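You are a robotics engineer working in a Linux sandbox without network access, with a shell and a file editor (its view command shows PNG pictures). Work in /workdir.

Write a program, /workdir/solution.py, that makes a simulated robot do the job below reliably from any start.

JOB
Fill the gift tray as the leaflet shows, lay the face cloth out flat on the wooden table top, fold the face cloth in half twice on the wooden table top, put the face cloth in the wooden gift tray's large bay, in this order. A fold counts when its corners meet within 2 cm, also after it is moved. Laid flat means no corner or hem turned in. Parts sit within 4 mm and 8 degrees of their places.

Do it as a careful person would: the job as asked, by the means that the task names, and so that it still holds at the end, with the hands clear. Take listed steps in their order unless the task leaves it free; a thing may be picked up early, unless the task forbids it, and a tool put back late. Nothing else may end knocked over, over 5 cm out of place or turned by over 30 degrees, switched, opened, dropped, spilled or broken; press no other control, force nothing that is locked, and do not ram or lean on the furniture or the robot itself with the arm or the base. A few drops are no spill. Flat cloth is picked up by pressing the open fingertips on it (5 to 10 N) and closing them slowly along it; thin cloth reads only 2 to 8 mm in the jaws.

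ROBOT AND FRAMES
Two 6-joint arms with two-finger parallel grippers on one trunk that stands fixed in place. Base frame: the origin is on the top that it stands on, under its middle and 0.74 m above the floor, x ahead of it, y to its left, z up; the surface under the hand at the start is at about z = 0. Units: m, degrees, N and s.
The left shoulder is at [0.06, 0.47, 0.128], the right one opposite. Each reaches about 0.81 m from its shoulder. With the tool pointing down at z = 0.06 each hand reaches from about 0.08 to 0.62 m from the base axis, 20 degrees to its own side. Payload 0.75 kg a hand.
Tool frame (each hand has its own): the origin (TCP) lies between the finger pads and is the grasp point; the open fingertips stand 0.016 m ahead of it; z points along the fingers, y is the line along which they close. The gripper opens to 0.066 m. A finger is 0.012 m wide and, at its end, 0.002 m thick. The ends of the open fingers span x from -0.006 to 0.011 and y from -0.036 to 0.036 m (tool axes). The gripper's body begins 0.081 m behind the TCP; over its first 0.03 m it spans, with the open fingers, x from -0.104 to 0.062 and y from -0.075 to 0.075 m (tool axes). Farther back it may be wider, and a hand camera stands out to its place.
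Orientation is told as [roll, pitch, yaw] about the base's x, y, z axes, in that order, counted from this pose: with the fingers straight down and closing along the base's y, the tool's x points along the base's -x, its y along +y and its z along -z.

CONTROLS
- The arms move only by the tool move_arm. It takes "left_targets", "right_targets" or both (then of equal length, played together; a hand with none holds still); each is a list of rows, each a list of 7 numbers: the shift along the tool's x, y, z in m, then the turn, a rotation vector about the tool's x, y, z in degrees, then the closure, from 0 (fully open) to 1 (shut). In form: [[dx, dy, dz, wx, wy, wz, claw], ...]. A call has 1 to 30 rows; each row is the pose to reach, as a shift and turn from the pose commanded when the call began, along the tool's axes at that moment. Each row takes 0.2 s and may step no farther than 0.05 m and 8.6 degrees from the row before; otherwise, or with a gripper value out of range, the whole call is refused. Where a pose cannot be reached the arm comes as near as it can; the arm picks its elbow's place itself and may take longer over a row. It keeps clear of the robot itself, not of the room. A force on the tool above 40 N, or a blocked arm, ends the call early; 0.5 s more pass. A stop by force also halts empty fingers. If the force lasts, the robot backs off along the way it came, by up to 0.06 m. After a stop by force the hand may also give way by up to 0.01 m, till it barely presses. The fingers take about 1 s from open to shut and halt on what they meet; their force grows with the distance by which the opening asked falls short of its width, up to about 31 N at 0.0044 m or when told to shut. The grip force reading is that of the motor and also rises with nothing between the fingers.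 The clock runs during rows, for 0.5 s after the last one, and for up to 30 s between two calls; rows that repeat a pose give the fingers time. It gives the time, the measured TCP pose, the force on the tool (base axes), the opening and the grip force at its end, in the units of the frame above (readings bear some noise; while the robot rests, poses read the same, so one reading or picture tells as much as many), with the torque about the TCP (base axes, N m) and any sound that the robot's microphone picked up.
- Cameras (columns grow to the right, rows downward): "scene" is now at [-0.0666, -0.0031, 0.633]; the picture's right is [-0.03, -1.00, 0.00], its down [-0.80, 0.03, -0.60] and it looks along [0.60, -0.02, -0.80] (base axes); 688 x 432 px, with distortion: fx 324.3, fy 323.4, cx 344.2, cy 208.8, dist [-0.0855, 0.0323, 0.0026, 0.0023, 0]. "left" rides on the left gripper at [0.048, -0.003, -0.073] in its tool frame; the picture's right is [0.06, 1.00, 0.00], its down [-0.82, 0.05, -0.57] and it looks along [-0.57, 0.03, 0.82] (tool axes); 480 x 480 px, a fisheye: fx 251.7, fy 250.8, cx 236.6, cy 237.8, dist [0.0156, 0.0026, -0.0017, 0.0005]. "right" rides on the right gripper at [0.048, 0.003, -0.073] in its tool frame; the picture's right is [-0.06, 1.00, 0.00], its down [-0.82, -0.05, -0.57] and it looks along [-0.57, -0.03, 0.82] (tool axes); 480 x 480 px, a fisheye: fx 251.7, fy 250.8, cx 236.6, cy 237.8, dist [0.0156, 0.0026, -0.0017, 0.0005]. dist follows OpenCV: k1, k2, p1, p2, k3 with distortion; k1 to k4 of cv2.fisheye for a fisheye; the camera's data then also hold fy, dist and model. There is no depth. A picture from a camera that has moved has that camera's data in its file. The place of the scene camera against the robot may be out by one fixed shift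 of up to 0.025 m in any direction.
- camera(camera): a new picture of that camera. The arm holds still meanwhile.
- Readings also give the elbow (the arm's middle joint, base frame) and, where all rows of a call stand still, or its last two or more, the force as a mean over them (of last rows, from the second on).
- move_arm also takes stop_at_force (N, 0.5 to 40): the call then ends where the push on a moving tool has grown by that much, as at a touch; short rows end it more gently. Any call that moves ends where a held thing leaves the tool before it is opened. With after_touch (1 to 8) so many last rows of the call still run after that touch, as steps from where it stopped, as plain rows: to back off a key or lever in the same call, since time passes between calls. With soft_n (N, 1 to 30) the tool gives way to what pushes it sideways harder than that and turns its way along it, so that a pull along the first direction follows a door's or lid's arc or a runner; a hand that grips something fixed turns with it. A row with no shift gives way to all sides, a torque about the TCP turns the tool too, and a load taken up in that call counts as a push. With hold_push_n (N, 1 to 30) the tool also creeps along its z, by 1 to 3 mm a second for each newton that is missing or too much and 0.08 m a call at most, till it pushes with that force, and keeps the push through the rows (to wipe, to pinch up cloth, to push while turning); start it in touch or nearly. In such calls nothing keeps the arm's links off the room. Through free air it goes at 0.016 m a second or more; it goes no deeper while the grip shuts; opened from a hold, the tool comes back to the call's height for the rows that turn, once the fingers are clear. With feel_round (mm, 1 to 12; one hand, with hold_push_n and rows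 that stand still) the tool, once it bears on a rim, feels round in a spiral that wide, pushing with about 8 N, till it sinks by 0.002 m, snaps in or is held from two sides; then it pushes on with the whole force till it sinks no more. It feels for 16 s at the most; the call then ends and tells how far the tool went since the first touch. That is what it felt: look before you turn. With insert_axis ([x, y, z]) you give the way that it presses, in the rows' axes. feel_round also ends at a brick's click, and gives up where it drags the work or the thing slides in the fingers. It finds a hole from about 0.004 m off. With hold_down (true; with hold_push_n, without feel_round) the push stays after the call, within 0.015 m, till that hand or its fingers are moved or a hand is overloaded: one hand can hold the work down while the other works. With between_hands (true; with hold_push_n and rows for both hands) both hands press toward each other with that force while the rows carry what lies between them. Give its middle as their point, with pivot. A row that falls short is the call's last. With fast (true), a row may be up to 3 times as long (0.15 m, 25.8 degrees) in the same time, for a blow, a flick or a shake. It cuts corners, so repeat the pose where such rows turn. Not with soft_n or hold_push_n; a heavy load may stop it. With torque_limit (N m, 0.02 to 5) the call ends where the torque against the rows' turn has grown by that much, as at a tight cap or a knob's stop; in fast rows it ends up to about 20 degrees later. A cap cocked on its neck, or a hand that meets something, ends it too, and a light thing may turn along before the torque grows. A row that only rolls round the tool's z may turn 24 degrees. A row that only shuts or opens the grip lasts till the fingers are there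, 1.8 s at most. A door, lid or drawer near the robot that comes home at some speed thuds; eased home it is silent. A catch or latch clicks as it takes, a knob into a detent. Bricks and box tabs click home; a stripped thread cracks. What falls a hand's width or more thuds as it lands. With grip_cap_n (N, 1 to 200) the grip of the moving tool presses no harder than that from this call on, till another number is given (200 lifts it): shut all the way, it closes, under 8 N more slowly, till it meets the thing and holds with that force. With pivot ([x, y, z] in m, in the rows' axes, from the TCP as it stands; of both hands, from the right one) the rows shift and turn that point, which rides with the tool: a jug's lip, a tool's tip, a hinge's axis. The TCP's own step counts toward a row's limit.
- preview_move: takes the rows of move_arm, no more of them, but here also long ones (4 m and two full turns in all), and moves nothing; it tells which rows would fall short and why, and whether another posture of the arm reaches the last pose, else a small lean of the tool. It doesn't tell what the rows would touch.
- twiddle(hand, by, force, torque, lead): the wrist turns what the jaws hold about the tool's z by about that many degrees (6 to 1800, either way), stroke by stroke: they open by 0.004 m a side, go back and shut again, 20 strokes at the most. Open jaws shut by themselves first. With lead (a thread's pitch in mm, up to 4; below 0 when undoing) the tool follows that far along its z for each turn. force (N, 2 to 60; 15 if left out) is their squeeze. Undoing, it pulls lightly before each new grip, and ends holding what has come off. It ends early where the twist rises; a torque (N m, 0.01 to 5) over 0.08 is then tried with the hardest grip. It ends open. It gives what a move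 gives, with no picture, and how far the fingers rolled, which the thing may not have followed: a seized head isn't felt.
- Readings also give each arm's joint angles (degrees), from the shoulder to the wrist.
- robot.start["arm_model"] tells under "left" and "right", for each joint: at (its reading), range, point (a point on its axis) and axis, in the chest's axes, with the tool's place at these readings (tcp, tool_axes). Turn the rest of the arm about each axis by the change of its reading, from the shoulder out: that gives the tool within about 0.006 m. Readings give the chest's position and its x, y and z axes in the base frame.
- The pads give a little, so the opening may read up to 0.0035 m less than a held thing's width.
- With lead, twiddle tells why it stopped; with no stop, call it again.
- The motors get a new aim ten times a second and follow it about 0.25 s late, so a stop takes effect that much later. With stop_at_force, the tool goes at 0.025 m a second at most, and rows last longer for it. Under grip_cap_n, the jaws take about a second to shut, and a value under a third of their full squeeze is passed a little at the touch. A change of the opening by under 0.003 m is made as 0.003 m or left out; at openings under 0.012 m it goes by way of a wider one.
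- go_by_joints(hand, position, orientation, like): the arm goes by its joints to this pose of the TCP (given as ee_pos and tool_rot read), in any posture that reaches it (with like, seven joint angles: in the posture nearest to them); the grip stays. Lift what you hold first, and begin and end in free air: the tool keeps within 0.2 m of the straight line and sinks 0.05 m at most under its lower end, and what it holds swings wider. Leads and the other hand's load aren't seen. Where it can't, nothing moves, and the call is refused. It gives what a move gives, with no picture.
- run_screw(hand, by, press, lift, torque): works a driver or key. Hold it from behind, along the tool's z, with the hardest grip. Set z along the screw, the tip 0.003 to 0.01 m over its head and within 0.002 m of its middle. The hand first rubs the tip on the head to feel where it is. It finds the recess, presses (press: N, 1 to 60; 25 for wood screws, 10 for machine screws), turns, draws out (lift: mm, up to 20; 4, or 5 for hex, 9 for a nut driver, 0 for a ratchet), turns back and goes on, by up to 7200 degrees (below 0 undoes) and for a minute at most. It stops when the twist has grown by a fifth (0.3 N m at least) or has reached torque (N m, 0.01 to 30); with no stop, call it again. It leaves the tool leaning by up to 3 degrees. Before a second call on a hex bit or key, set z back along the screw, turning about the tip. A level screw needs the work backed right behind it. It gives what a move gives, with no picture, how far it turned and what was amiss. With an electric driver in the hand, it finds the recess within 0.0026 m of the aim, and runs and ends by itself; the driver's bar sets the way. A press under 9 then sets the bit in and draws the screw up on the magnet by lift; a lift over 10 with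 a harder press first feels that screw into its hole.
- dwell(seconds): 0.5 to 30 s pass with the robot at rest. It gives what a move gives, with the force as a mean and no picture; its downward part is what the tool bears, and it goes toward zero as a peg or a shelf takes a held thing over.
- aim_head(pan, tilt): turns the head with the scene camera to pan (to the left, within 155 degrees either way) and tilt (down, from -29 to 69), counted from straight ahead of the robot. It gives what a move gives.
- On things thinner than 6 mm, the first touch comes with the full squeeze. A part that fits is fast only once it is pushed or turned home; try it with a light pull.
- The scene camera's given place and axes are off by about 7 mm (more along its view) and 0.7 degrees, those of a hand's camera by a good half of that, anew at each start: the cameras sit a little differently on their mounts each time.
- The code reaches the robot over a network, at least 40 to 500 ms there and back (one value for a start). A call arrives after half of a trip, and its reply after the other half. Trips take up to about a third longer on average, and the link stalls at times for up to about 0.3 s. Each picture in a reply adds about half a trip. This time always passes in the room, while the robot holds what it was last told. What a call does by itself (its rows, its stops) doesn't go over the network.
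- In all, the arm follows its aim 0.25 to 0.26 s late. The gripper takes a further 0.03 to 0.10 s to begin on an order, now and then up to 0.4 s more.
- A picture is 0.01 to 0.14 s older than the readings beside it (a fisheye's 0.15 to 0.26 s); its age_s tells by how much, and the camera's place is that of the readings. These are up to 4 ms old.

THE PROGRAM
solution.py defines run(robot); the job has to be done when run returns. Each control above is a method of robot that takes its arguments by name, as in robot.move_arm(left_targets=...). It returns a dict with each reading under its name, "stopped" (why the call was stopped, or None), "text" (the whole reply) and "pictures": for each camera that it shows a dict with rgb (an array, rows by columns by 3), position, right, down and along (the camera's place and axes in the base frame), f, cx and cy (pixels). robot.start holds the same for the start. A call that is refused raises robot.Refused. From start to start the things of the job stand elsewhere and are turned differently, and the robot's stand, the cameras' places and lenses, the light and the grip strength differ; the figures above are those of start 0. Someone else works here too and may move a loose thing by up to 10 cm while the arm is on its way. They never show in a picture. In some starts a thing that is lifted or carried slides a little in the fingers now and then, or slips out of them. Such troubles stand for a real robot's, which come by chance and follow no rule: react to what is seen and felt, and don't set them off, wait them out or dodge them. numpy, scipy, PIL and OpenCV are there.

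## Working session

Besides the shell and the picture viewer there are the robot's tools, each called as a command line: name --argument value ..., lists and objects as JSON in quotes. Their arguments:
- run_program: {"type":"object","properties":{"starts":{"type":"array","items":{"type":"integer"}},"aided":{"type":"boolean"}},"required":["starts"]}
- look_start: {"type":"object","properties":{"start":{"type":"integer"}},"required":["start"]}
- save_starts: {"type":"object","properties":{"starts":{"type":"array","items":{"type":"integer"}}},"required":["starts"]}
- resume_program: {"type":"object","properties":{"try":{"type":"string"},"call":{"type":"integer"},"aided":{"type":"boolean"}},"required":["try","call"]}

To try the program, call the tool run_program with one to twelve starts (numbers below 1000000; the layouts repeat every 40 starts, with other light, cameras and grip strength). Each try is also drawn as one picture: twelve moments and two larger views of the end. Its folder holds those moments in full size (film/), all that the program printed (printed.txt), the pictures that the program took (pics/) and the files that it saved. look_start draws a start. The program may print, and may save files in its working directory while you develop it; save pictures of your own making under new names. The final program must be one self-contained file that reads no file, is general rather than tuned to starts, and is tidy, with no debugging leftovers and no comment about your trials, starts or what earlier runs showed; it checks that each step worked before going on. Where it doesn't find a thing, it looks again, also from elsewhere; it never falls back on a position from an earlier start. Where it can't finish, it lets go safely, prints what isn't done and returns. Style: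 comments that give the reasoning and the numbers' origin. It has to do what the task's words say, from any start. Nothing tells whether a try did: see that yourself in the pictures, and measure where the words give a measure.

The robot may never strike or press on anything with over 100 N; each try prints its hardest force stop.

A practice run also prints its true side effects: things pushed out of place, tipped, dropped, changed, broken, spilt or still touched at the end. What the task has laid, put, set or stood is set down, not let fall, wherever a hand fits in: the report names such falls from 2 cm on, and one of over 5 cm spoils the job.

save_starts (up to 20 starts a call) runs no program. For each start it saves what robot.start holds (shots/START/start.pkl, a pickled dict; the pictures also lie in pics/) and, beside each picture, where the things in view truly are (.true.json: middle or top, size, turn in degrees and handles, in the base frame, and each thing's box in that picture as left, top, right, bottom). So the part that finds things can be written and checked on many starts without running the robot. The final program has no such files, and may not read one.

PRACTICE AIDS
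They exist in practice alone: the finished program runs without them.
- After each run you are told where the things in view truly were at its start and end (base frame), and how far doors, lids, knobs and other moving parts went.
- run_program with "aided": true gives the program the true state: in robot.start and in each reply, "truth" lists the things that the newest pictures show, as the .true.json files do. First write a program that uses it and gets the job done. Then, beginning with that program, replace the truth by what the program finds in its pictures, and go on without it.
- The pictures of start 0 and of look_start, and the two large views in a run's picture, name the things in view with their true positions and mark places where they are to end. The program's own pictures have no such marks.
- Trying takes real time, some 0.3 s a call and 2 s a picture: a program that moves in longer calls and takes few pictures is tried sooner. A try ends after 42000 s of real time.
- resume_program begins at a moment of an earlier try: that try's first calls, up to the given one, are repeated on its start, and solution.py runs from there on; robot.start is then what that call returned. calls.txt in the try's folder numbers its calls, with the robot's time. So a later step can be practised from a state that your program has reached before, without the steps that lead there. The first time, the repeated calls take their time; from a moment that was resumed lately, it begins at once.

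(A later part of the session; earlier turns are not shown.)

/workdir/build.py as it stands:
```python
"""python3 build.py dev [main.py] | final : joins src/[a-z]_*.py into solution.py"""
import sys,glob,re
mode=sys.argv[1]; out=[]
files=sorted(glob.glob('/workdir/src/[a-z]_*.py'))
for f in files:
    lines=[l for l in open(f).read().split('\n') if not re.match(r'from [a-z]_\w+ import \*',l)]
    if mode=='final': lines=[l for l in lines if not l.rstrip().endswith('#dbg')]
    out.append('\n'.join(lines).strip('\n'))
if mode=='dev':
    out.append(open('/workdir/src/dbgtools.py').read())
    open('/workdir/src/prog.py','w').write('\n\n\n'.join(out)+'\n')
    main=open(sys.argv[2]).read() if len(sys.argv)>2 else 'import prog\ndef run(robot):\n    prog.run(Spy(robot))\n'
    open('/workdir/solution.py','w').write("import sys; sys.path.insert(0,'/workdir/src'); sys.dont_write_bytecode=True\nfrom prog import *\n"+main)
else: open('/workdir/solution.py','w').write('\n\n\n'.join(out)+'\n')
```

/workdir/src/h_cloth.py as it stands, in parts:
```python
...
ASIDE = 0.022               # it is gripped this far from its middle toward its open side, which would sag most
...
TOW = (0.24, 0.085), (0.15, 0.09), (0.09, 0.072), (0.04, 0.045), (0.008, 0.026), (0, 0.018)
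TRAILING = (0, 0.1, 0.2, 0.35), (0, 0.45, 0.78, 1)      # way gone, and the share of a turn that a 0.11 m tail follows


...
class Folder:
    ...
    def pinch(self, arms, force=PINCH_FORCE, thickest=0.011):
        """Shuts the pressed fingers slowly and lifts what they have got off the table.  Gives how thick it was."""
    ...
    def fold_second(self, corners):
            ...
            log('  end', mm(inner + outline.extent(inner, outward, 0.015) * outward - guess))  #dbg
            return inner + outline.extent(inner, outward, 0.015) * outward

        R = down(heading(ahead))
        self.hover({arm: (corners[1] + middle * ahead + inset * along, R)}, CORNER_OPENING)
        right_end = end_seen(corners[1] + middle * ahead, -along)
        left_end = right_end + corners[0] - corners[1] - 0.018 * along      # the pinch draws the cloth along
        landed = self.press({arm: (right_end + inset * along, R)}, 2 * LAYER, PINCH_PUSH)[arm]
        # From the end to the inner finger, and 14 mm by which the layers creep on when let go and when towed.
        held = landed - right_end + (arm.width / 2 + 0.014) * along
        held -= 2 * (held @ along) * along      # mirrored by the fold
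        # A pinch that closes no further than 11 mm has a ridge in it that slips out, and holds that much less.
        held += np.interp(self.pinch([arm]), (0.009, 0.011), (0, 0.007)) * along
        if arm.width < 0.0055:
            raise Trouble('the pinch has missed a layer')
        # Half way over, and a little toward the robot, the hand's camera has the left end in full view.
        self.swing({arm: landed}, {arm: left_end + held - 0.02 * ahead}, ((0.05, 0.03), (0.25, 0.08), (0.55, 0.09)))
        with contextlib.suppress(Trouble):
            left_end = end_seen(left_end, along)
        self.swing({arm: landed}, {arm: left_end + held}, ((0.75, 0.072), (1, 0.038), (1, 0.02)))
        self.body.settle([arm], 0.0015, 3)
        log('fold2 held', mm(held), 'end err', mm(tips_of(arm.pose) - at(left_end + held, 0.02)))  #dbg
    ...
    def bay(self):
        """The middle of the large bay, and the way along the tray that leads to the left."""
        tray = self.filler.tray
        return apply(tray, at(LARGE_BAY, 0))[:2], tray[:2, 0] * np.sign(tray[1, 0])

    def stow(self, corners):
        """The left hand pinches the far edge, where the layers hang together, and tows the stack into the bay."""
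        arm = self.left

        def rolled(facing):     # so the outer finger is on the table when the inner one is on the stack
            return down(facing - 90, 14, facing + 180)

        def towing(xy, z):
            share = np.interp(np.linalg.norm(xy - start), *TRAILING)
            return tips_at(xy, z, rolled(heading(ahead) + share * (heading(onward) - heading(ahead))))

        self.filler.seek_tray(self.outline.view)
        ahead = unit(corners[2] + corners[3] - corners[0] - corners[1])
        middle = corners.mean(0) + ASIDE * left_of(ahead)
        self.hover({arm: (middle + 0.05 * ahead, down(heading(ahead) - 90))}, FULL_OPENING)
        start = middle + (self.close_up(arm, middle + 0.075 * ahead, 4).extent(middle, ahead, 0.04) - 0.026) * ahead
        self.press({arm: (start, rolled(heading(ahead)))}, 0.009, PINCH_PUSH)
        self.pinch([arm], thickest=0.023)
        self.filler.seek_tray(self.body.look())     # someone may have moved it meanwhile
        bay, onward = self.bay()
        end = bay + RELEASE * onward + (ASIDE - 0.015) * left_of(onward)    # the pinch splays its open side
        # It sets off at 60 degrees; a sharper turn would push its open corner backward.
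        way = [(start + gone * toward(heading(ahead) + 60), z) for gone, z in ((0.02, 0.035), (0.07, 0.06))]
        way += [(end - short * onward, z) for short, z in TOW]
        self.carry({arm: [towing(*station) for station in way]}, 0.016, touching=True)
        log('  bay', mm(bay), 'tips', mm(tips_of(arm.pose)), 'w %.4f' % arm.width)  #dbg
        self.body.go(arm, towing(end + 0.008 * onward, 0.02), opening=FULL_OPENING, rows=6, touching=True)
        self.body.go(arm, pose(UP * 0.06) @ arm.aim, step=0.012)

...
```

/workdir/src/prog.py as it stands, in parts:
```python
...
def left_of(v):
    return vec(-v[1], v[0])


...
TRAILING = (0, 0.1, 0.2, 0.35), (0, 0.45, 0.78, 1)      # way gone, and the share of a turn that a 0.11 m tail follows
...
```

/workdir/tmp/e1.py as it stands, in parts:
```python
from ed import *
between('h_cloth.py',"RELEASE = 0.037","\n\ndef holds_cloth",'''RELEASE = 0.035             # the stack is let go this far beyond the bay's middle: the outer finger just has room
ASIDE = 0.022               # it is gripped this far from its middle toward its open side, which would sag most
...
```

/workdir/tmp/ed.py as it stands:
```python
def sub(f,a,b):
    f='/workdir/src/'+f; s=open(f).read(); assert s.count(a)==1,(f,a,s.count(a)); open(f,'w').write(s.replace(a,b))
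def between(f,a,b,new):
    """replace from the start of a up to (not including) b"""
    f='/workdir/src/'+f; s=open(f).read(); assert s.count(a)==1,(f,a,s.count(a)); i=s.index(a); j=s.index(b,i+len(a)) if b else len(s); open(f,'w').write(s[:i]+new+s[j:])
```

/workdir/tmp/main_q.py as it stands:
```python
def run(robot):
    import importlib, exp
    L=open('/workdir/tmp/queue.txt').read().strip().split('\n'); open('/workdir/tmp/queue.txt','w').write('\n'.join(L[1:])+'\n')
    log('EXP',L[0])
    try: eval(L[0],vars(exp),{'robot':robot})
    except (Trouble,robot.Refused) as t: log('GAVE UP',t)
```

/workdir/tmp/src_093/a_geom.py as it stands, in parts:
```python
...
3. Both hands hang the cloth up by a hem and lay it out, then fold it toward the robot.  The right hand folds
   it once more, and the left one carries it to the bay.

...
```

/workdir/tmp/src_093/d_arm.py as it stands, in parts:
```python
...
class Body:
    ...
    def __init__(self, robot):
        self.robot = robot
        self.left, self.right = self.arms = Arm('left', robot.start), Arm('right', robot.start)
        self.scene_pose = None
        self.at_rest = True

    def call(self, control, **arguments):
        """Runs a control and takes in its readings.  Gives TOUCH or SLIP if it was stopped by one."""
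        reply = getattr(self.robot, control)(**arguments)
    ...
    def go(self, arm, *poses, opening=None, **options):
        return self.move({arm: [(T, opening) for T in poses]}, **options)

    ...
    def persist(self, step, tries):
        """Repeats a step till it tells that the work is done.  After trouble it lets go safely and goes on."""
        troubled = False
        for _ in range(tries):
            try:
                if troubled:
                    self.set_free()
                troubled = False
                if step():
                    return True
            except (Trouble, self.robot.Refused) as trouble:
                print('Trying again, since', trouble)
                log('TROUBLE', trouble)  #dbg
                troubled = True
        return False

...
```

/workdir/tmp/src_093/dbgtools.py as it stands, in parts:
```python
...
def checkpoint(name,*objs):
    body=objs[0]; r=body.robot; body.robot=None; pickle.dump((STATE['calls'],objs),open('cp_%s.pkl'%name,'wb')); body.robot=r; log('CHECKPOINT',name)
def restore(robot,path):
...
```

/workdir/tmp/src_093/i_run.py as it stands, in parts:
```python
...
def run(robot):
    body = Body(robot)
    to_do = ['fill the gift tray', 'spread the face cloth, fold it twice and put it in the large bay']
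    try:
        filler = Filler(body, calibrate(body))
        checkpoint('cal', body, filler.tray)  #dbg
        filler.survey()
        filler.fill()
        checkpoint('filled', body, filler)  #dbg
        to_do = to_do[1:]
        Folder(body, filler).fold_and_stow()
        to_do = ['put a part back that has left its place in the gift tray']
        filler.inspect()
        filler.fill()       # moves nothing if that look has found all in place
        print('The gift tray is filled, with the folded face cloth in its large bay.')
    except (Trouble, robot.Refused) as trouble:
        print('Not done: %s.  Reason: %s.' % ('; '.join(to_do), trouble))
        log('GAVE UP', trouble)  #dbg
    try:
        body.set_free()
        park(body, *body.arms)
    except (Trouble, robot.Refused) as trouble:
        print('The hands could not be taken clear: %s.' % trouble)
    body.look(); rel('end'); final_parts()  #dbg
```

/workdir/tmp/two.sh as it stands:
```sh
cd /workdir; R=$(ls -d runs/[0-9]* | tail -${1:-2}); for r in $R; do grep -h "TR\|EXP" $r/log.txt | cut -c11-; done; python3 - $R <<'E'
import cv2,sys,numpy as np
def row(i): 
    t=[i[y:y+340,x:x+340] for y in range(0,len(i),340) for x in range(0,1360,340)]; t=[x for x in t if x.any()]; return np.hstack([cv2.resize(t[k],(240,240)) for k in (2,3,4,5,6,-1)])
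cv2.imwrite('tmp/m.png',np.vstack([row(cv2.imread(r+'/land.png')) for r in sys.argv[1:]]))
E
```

```bash
cd /workdir; cd tmp; python3 - <<'E'
from ed import *
sub('h_cloth.py','''        # A pinch that closes no further than 11 mm has a ridge in it that slips out, and holds that much less.
        held += np.interp(self.pinch([arm]), (0.009, 0.011), (0, 0.007)) * along
''','''        # If the rim has ridden up all the same, a ridge slips out of the jaws as they rise, and they hold less.
        held += np.interp(self.pinch([arm]) - arm.width, (0.0015, 0.003), (0, 0.007)) * along
''')
E
cd ..; grep CHECKPOINT runs/107_start7[45]/log.txt runs/107_start128/log.txt; cat > tmp/w8.py <<'E'
import sys,glob,pickle,numpy as np
for d in sys.argv[1:]:
    T=pickle.load(open('/workdir/runs/%s/tr.pkl'%d,'rb')); L=open('/workdir/runs/%s/log.txt'%d).read().split('\n')
    a=int([l for l in L if 'REL step2' in l][-1].split()[0]); b=int([l for l in L if 'REL stowed' in l][0].split()[0]); last=None; print(d)
    for n in range(a,b):
        if T[n][1] is None: continue
        C=np.array(T[n][1]['own_corners'])*1000; E=(C-C[3])[:3]; E=E[:,[1,0,2]]*[1,-1,1] if C[3,1]>200 else E
        s=str(E.round().astype(int).tolist())
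        if s!=last: print(' ',n,s,C[3],T[n][2].get('left_grip_width'),T[n][1]['top_z'])
        last=s
E
python3 tmp/w8.py 107_start74 107_start75 107_start68 107_start120 106_start128; python3 - <<'E'
import cv2,glob,numpy as np
ims=[cv2.imread(sorted(glob.glob('/workdir/runs/%s/k*_bay.jpg'%r))[0])[110:410,110:410] for r in ('107_start74','107_start75','107_start68','107_start120','106_start128','107_start128')]
cv2.imwrite('/workdir/tmp/m.png',cv2.resize(np.vstack([np.hstack(ims[:3]),np.hstack(ims[3:])]),None,fx=1.3,fy=1.3))
E
```

```text
runs/107_start74/log.txt: 35  54.2 CHECKPOINT cal
runs/107_start74/log.txt: 79 136.5 CHECKPOINT step0
runs/107_start74/log.txt:107 180.1 CHECKPOINT step1
runs/107_start74/log.txt:127 215.6 CHECKPOINT step2
runs/107_start74/log.txt:146 251.9 CHECKPOINT stowed
runs/107_start75/log.txt: 35  57.1 CHECKPOINT cal
runs/107_start75/log.txt: 76 140.8 CHECKPOINT step0
runs/107_start75/log.txt:103 186.5 CHECKPOINT step1
runs/107_start75/log.txt:122 221.0 CHECKPOINT step2
runs/107_start75/log.txt:140 256.6 CHECKPOINT stowed
runs/107_start128/log.txt: 35  49.4 CHECKPOINT cal
runs/107_start128/log.txt: 80 129.3 CHECKPOINT step0
runs/107_start128/log.txt:107 169.7 CHECKPOINT step1
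runs/107_start128/log.txt:130 205.2 CHECKPOINT step2
runs/107_start128/log.txt:150 241.1 CHECKPOINT stowed
107_start74
  127 [[5, 0, 21], [-1, 8, 12], [-3, 10, 7]] [168.  74.   3.] None 0.042
  136 [[6, 0, 21], [-1, 8, 12], [-2, 10, 7]] [168.  74.   3.] 0.0653 0.042
  137 [[4, 0, 20], [-1, 8, 12], [-3, 10, 6]] [186.  76.   3.] 0.0201 0.054
  138 [[7, 2, 18], [-1, 8, 12], [-2, 10, 6]] [186.  77.   3.] 0.0135 0.068
  139 [[7, 1, 20], [-1, 7, 12], [-3, 9, 6]] [188.  78.   3.] None 0.069
  140 [[16, 5, 21], [10, 15, 15], [10, 16, 7]] [251. 371.  21.] 0.0119 0.118
  141 [[24, 5, 18], [10, 15, 13], [9, 17, 6]] [253. 425.   9.] 0.0122 0.07
  142 [[22, 6, 20], [10, 16, 13], [9, 18, 6]] [254. 419.   9.] 0.0657 0.046
  143 [[21, 6, 20], [10, 16, 13], [8, 18, 6]] [254. 419.   9.] 0.0657 0.046
107_start75
  122 [[1, 0, 21], [0, 10, 11], [-4, 9, 5]] [163.  64.   3.] None 0.043
  131 [[2, 0, 21], [0, 10, 11], [-4, 9, 5]] [163.  64.   3.] 0.0639 0.042
  132 [[2, 0, 21], [1, 10, 11], [-3, 10, 5]] [182.  69.   3.] 0.0197 0.06
  133 [[1, 1, 21], [0, 10, 11], [-3, 10, 5]] [187.  70.   3.] 0.0126 0.072
  135 [[3, 8, 22], [11, 18, 10], [8, 16, 5]] [247. 273.   9.] 0.0121 0.076
  136 [[3, 8, 21], [11, 17, 10], [7, 16, 5]] [246. 272.   9.] 0.0658 0.057
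107_start68
  129 [[-2, -5, 21], [-5, 6, 12], [-7, 8, 5]] [169.  69.   3.] None 0.042
  138 [[-3, -4, 21], [-5, 6, 12], [-6, 9, 5]] [193.  75.   3.] 0.0193 0.059
  139 [[-2, -4, 21], [-5, 5, 12], [-6, 8, 6]] [193.  74.   3.] 0.0132 0.067
  140 [[-2, -3, 21], [-5, 6, 12], [-6, 9, 6]] [193.  73.   3.] None 0.067
  141 [[1, 2, 22], [6, 12, 13], [7, 14, 6]] [247. 377.  23.] 0.0118 0.117
  142 [[6, 3, 23], [6, 12, 13], [5, 15, 6]] [252. 433.   9.] 0.0123 0.068
  143 [[5, 3, 21], [5, 12, 13], [4, 14, 6]] [252. 424.   9.] 0.0659 0.049
107_start120
  128 [[1, -2, 22], [-1, 10, 14], [-4, 7, 7]] [159.  68.   3.] None 0.042
  133 [[1, -2, 22], [-1, 10, 14], [-3, 7, 7]] [159.  68.   3.] 0.065 0.042
  137 [[1, -2, 21], [0, 10, 14], [-3, 7, 6]] [159.  68.   3.] 0.0642 0.042
  138 [[1, -2, 22], [0, 10, 14], [-3, 7, 6]] [179.  73.   3.] 0.0186 0.063
  139 [[0, -1, 22], [-1, 10, 14], [-3, 7, 6]] [181.  73.   3.] 0.013 0.07
  141 [[-7, 1, 20], [1, 11, 14], [3, 10, 7]] [241. 378.  19.] 0.0118 0.125
  142 [[1, 1, 23], [3, 11, 14], [5, 11, 7]] [242. 449.   9.] 0.012 0.072
  143 [[0, 0, 22], [2, 11, 14], [3, 10, 7]] [242. 440.   9.] 0.0656 0.055
106_start128
  212 [[1, -4, 21], [-5, 11, 16], [-5, 8, 6]] [162.  71.   3.] None 0.044
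  217 [[2, -4, 21], [-4, 11, 16], [-5, 8, 6]] [162.  71.   3.] 0.0646 0.044
  219 [[5, -3, 24], [-3, 11, 16], [-4, 8, 6]] [180.  75.   3.] 0.0188 0.058
  220 [[5, -1, 21], [-3, 12, 15], [-4, 8, 6]] [181.  75.   3.] 0.0132 0.064
  221 [[5, -2, 21], [-3, 11, 15], [-5, 8, 6]] [182.  76.   3.] None 0.064
  222 [[6, 1, 21], [2, 16, 18], [6, 14, 7]] [238. 362.   9.] 0.0116 0.096
  223 [[15, 0, 20], [5, 15, 17], [6, 13, 6]] [237. 388.   9.] 0.012 0.068
  224 [[14, 2, 20], [4, 16, 17], [5, 14, 6]] [239. 374.   9.] 0.066 0.05
  225 [[14, 2, 20], [4, 16, 17], [4, 14, 6]] [239. 374.   9.] 0.066 0.049
```

View /workdir/tmp/m.png

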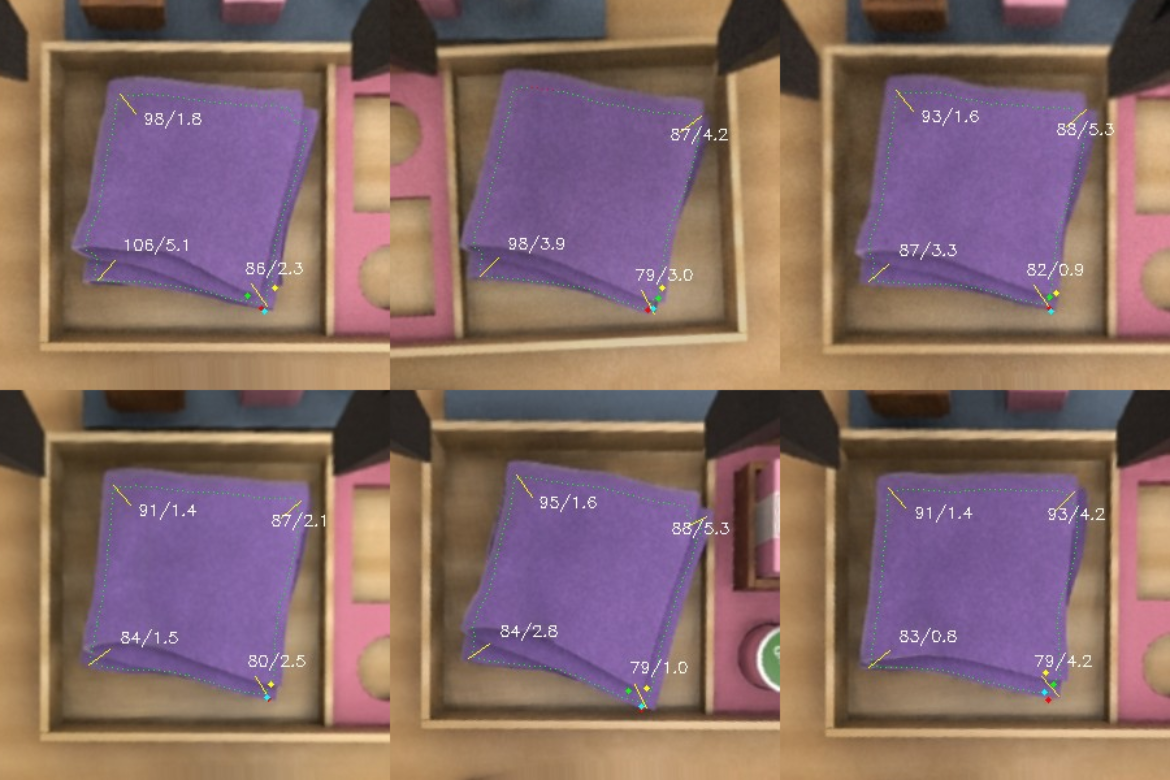

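```bash
cd /workdir; python3 build.py dev tmp/main_q.py; cat > tmp/queue.txt <<'E'
tow(robot,"107_start75",TRAILING=((0,0.07,0.13,0.2),(0,0.5,0.87,1.1)))
tow(robot,"107_start74",TRAILING=((0,0.07,0.13,0.2),(0,0.5,0.87,1.1)))
E
```

```text
(no output)
```

resume_program --try "107_start75" --call 122 --aided true

```text
start 75: the program ran to its end; ended at 266 s after 31 calls; force stops 0; side effects: none; picture: runs/108_start75/film.png
truly, at the start (base frame, m): wooden gift tray middle [0.311, 0.374, 0.018], turned 92.0 degrees; slatted soap dish middle [0.486, 0.535, 0.024], turned -90.0 degrees; blossom bath soap middle [0.486, 0.445, 0.021], turned -90.0 degrees; hand balm tin middle [0.475, 0.38, 0.025], turned 170.0 degrees; face cloth middle [0.414, -0.384, 0.007], its own corners [[0.399, -0.434, 0.008], [0.559, -0.535, 0.024], [0.33, -0.354, 0.008], [0.304, -0.216, 0.003]], 62% lying open; wooden table top top [0.346, 0.12, 0.0], turned -90.0 degrees; wooden gift tray's large bay top [0.313, 0.327, 0.006], turned 92.0 degrees; gift board middle [0.486, 0.45, 0.004], turned -90.0 degrees; bath gift leaflet middle [0.649, 0.556, 0.133], turned -89.0 degrees
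truly, at the end (base frame, m): wooden gift tray middle [0.311, 0.374, 0.018], turned 92.0 degrees; slatted soap dish middle [0.486, 0.535, 0.024], turned -90.0 degrees; blossom bath soap middle [0.486, 0.445, 0.021], turned -90.0 degrees; hand balm tin middle [0.475, 0.38, 0.025], turned 170.0 degrees; face cloth middle [0.324, 0.33, 0.019], its own corners [[0.253, 0.264, 0.032], [0.242, 0.27, 0.021], [0.24, 0.266, 0.015], [0.253, 0.264, 0.009]], 27% lying open; wooden table top top [0.346, 0.12, 0.0], turned -90.0 degrees; wooden gift tray's large bay top [0.313, 0.327, 0.006], turned 92.0 degrees; gift board middle [0.486, 0.45, 0.004], turned -90.0 degrees; microwave door middle [0.346, -0.804, 0.311], turned to 0.0 degrees (shut 0.0, open 100.0); bath gift leaflet middle [0.649, 0.556, 0.133], turned -89.0 degrees
truly, parts that move: microwave door turns from 0 (shut) to 100 (open) degrees: 0 at the start, 0 to 0 on the way, 0 at the end; top left sink unit drawer slides from 0 (shut) to 475 (open) mm: 0 at the start, 0 to 0 on the way, 0 at the end
```

resume_program --try "107_start74" --call 127 --aided true

```text
start 74: the program ran to its end; ended at 259 s after 32 calls; force stops 0; side effects: none; picture: runs/109_start74/film.png
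truly, at the start (base frame, m): wooden gift tray middle [0.316, 0.44, 0.018], turned -90.0 degrees; slatted soap dish middle [0.486, 0.535, 0.024], turned -90.0 degrees; blossom bath soap middle [0.486, 0.445, 0.021], turned -90.0 degrees; hand balm tin middle [0.486, 0.36, 0.025], turned -90.0 degrees; face cloth middle [0.389, -0.367, 0.007], its own corners [[0.374, -0.417, 0.008], [0.534, -0.518, 0.024], [0.305, -0.337, 0.008], [0.279, -0.199, 0.003]], 62% lying open; wooden table top top [0.346, 0.12, 0.0], turned -90.0 degrees; wooden gift tray's large bay top [0.316, 0.487, 0.006], turned -90.0 degrees
truly, at the end (base frame, m): wooden gift tray middle [0.316, 0.44, 0.018], turned -90.0 degrees; slatted soap dish middle [0.486, 0.535, 0.024], turned -90.0 degrees; blossom bath soap middle [0.486, 0.445, 0.021], turned -90.0 degrees; hand balm tin middle [0.486, 0.36, 0.025], turned -90.0 degrees; face cloth middle [0.327, 0.49, 0.019], its own corners [[0.254, 0.433, 0.03], [0.247, 0.428, 0.022], [0.241, 0.428, 0.016], [0.255, 0.422, 0.009]], 27% lying open; wooden table top top [0.346, 0.12, 0.0], turned -90.0 degrees; wooden gift tray's large bay top [0.316, 0.487, 0.006], turned -90.0 degrees; gift board middle [0.486, 0.45, 0.004], turned -90.0 degrees; microwave door middle [0.346, -0.804, 0.311], turned to 0.0 degrees (shut 0.0, open 100.0); bath gift leaflet middle [0.636, 0.55, 0.133], turned -90.0 degrees
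truly, parts that move: microwave door turns from 0 (shut) to 100 (open) degrees: 0 at the start, 0 to 0 on the way, 0 at the end; top left sink unit drawer slides from 0 (shut) to 475 (open) mm: 0 at the start, 0 to 0 on the way, 0 at the end
```

```bash
cd /workdir; sh tmp/two.sh 2
```

```text
EXP tow(robot,"107_start75",TRAILING=((0,0.07,0.13,0.2),(0,0.5,0.87,1.1)))
TR tips [93, -371, 225] c3 [258, 161, 3] c0..2 [[1, 0, 21], [0, 10, 11], [-4, 9, 5]] 0.27 w 0.0461
TR tips [134, 189, 32] c3 [227, 154, 3] c0..2 [[0, 1, 20], [1, 10, 11], [-1, 10, 5]] 0.23 w 0.0122
TR tips [109, 145, 59] c3 [198, 141, 3] c0..2 [[-2, 2, 19], [3, 11, 11], [0, 9, 5]] 0.2 w 0.0121
TR tips [103, 108, 85] c3 [173, 107, 3] c0..2 [[-9, 3, 14], [3, 10, 10], [1, 10, 4]] 0.17 w 0.0116
TR tips [104, 20, 93] c3 [167, 35, 3] c0..2 [[-16, 3, 19], [2, 8, 11], [1, 10, 4]] 0.15 w 0.0116
TR tips [105, -39, 77] c3 [162, 31, 11] c0..2 [[-8, 2, 35], [0, 10, 26], [-4, 12, 18]] 0.2 w 0.0116
TR tips [104, -90, 49] c3 [161, -11, 9] c0..2 [[-6, 0, 22], [6, 10, 11], [4, 11, 6]] 0.21 w 0.0116
TR tips [104, -122, 30] c3 [162, -35, 9] c0..2 [[-1, 0, 24], [8, 9, 12], [5, 11, 6]] 0.23 w 0.0116
TR tips [103, -129, 23] c3 [161, -40, 9] c0..2 [[1, 0, 26], [8, 9, 12], [4, 11, 6]] 0.23 w 0.0117
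TR tips [105, -141, 84] c3 [161, -36, 9] c0..2 [[0, 0, 23], [8, 10, 12], [5, 12, 6]] 0.27 w 0.0656
TR middle [10.9 3.0]
EXP tow(robot,"107_start74",TRAILING=((0,0.07,0.13,0.2),(0,0.5,0.87,1.1)))
TR tips [88, 22, 226] c3 [-49, -510, 3] c0..2 [[5, 0, 21], [-1, 8, 12], [-3, 10, 7]] 0.27 w 0.0462
TR tips [76, -537, 36] c3 [-18, -506, 3] c0..2 [[4, 0, 21], [-1, 8, 12], [-2, 10, 6]] 0.22 w 0.0139
TR tips [99, -493, 63] c3 [11, -492, 3] c0..2 [[-1, -1, 17], [-1, 7, 12], [-1, 9, 6]] 0.2 w 0.0132
TR tips [91, -303, 91] c3 [31, -338, 3] c0..2 [[-5, -1, 18], [-5, 8, 10], [-1, 10, 5]] 0.16 w 0.0129
TR tips [93, -212, 96] c3 [38, -259, 12] c0..2 [[-1, 3, 21], [2, 10, 12], [8, 13, 6]] 0.17 w 0.0129
TR tips [93, -153, 78] c3 [36, -229, 18] c0..2 [[4, 0, 18], [4, 9, 12], [9, 12, 7]] 0.2 w 0.0129
TR tips [94, -103, 49] c3 [38, -188, 9] c0..2 [[5, -2, 21], [5, 7, 14], [9, 13, 8]] 0.22 w 0.0129
TR tips [94, -71, 31] c3 [37, -163, 9] c0..2 [[8, -1, 21], [6, 7, 13], [8, 12, 7]] 0.23 w 0.0125
TR tips [97, -63, 24] c3 [38, -158, 9] c0..2 [[12, -1, 21], [7, 7, 13], [9, 12, 8]] 0.24 w 0.0125
TR tips [92, -54, 84] c3 [38, -162, 9] c0..2 [[11, 0, 21], [7, 7, 13], [8, 13, 7]] 0.27 w 0.0660
TR middle [10.8 3.0]
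```

View /workdir/tmp/m.png

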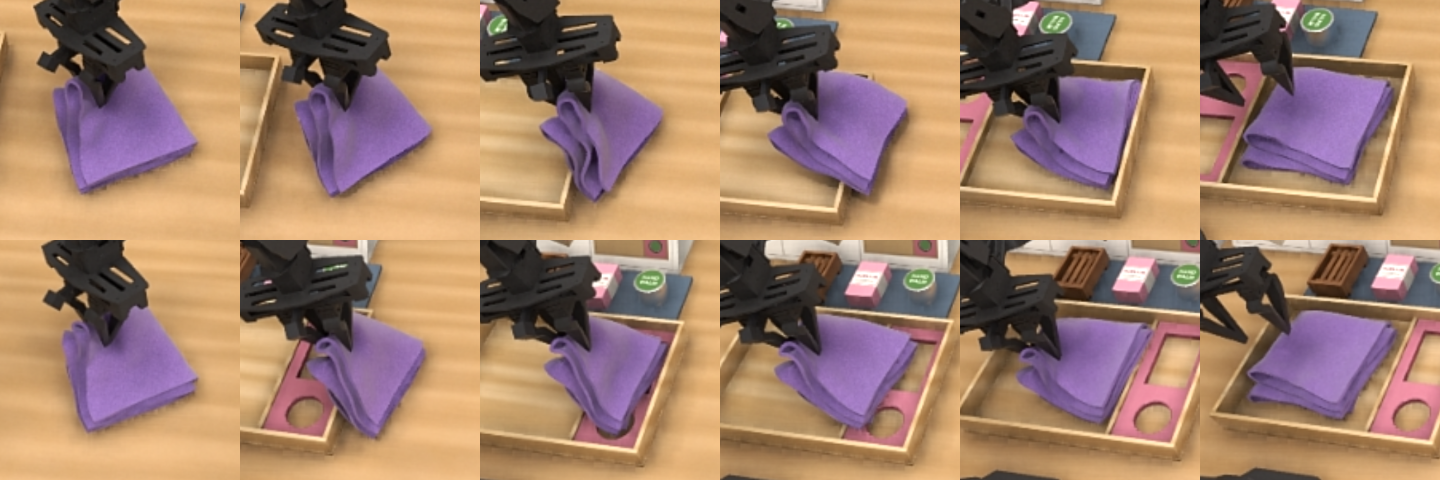

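```bash
cd /workdir/tmp; python3 - <<'E'
from ed import *
sub('h_cloth.py','''TRAILING = (0, 0.1, 0.2, 0.35), (0, 0.45, 0.78, 1)      # way gone, and the share of a turn that a 0.11 m tail follows
''','''# The way gone, and the share of its quarter turn that the hand has made by then.  The stack thus pivots about its
# open corner and meets the tray's wall squarely; a slanting drag would leave its lowest layer behind.
TURNING = (0, 0.07, 0.13, 0.2), (0, 0.5, 0.87, 1.1)     # it trails the hand by a tenth
''')
sub('h_cloth.py','*TRAILING)','*TURNING)')
sub('h_cloth.py','(ASIDE - 0.015) * left_of(onward)    #','(ASIDE - 0.007) * left_of(onward)    #')
sub('h_cloth.py',"and 14 mm by which the layers creep on when let go and when towed.","and 13 mm by which the layers creep on when they are let go.")
sub('h_cloth.py','(arm.width / 2 + 0.014) * along','(arm.width / 2 + 0.013) * along')
sub('d_arm.py','''        self.at_rest = True

''','''        self.at_rest = True
        self.setbacks = Trouble, robot.Refused, ValueError, cv2.error       # the last two: a picture allows no fit

''')
sub('d_arm.py','except (Trouble, self.robot.Refused) as trouble:','except self.setbacks as trouble:')
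s=open('../src/i_run.py').read().replace('except (Trouble, robot.Refused) as trouble:','except body.setbacks as trouble:'); open('../src/i_run.py','w').write(s)
sub('a_geom.py','and the left one carries it to the bay.','and the left one tows it into the bay.')
sub('dbgtools.py',"r=body.robot; body.robot=None; pickle.dump((STATE['calls'],objs),open('cp_%s.pkl'%name,'wb')); body.robot=r;","r=body.robot; sb=body.setbacks; body.robot=None; body.setbacks=(Trouble,); pickle.dump((STATE['calls'],objs),open('cp_%s.pkl'%name,'wb')); body.robot=r; body.setbacks=sb;")
E
cd ..; grep -n "Refused" src/[a-z]_*.py; cat tmp/main_drop2.py; cat tmp/ds.sh; python3 build.py dev
```

```text
src/d_arm.py:133:        self.setbacks = Trouble, robot.Refused, ValueError, cv2.error       # the last two: a picture allows no fit
src/d_arm.py:230:        except self.robot.Refused:      # as when the hands are close together
def run(robot):
    body=Body(Spy(robot)); tray=calibrate(body); f=Filler(body,tray); v=variant(); rng=np.random.default_rng(v); arm=body.left
    f.survey(); forced=v%40>=30 or v>=80 and v%4==1; left={'soap dish':int(v%3==0),'soap':int(v%3!=0),'tin':1+(v%2)}; put=f.put
    def dropper(part,held):
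        if not left[part.name]: return put(part,held)
        left[part.name]-=1; origin=arm.pose@held
        goal=f.place_of(part,pose(np.zeros(3),down(0,LEAN))@held); u=rng.uniform(0.35,0.8) if v<40 else rng.uniform(0.15,0.95) if v<80 else rng.choice([0.0,0.1,0.3,0.5,0.9,1.0])
        P=goal.copy(); P[:3,3]=at(origin[:2,3]+u*(goal-origin)[:2,3],CARRY_HEIGHT+0.01*(part is not f.dish))
        T=P@np.linalg.inv(held)
        if forced: T=nudged(T,np.r_[0,0,0.03+0.02*rng.random(),rng.choice([-50,50]),0,0])
        if not arm.reaches(T): T=P@np.linalg.inv(held)
        f.travel(T,T[2,3],step=0.025); body.grip([arm],FULL_OPENING); log('DROP',part.name); checkpoint('drop%d'%STATE['calls'],body,tray)
    f.put=dropper
    try: f.fill()
    except Trouble as e: log('GAVE UP',e)
    park(body,arm); body.look(); final_parts()
for d in /workdir/runs/$1*; do echo "== $(basename $d) $(grep -c . $d/log.txt)"; grep -h "DROP\|REFINED\|LOCATED\|plan turn\|TROUBLE\|GAVE\|PARTS\|RESULT.*None" $d/log.txt | sed 's/^ *\([0-9]*\) *[0-9.]* /\1 /; s/ err \[.*//' | cut -c1-120 | grep -v "RESULT"; done
```

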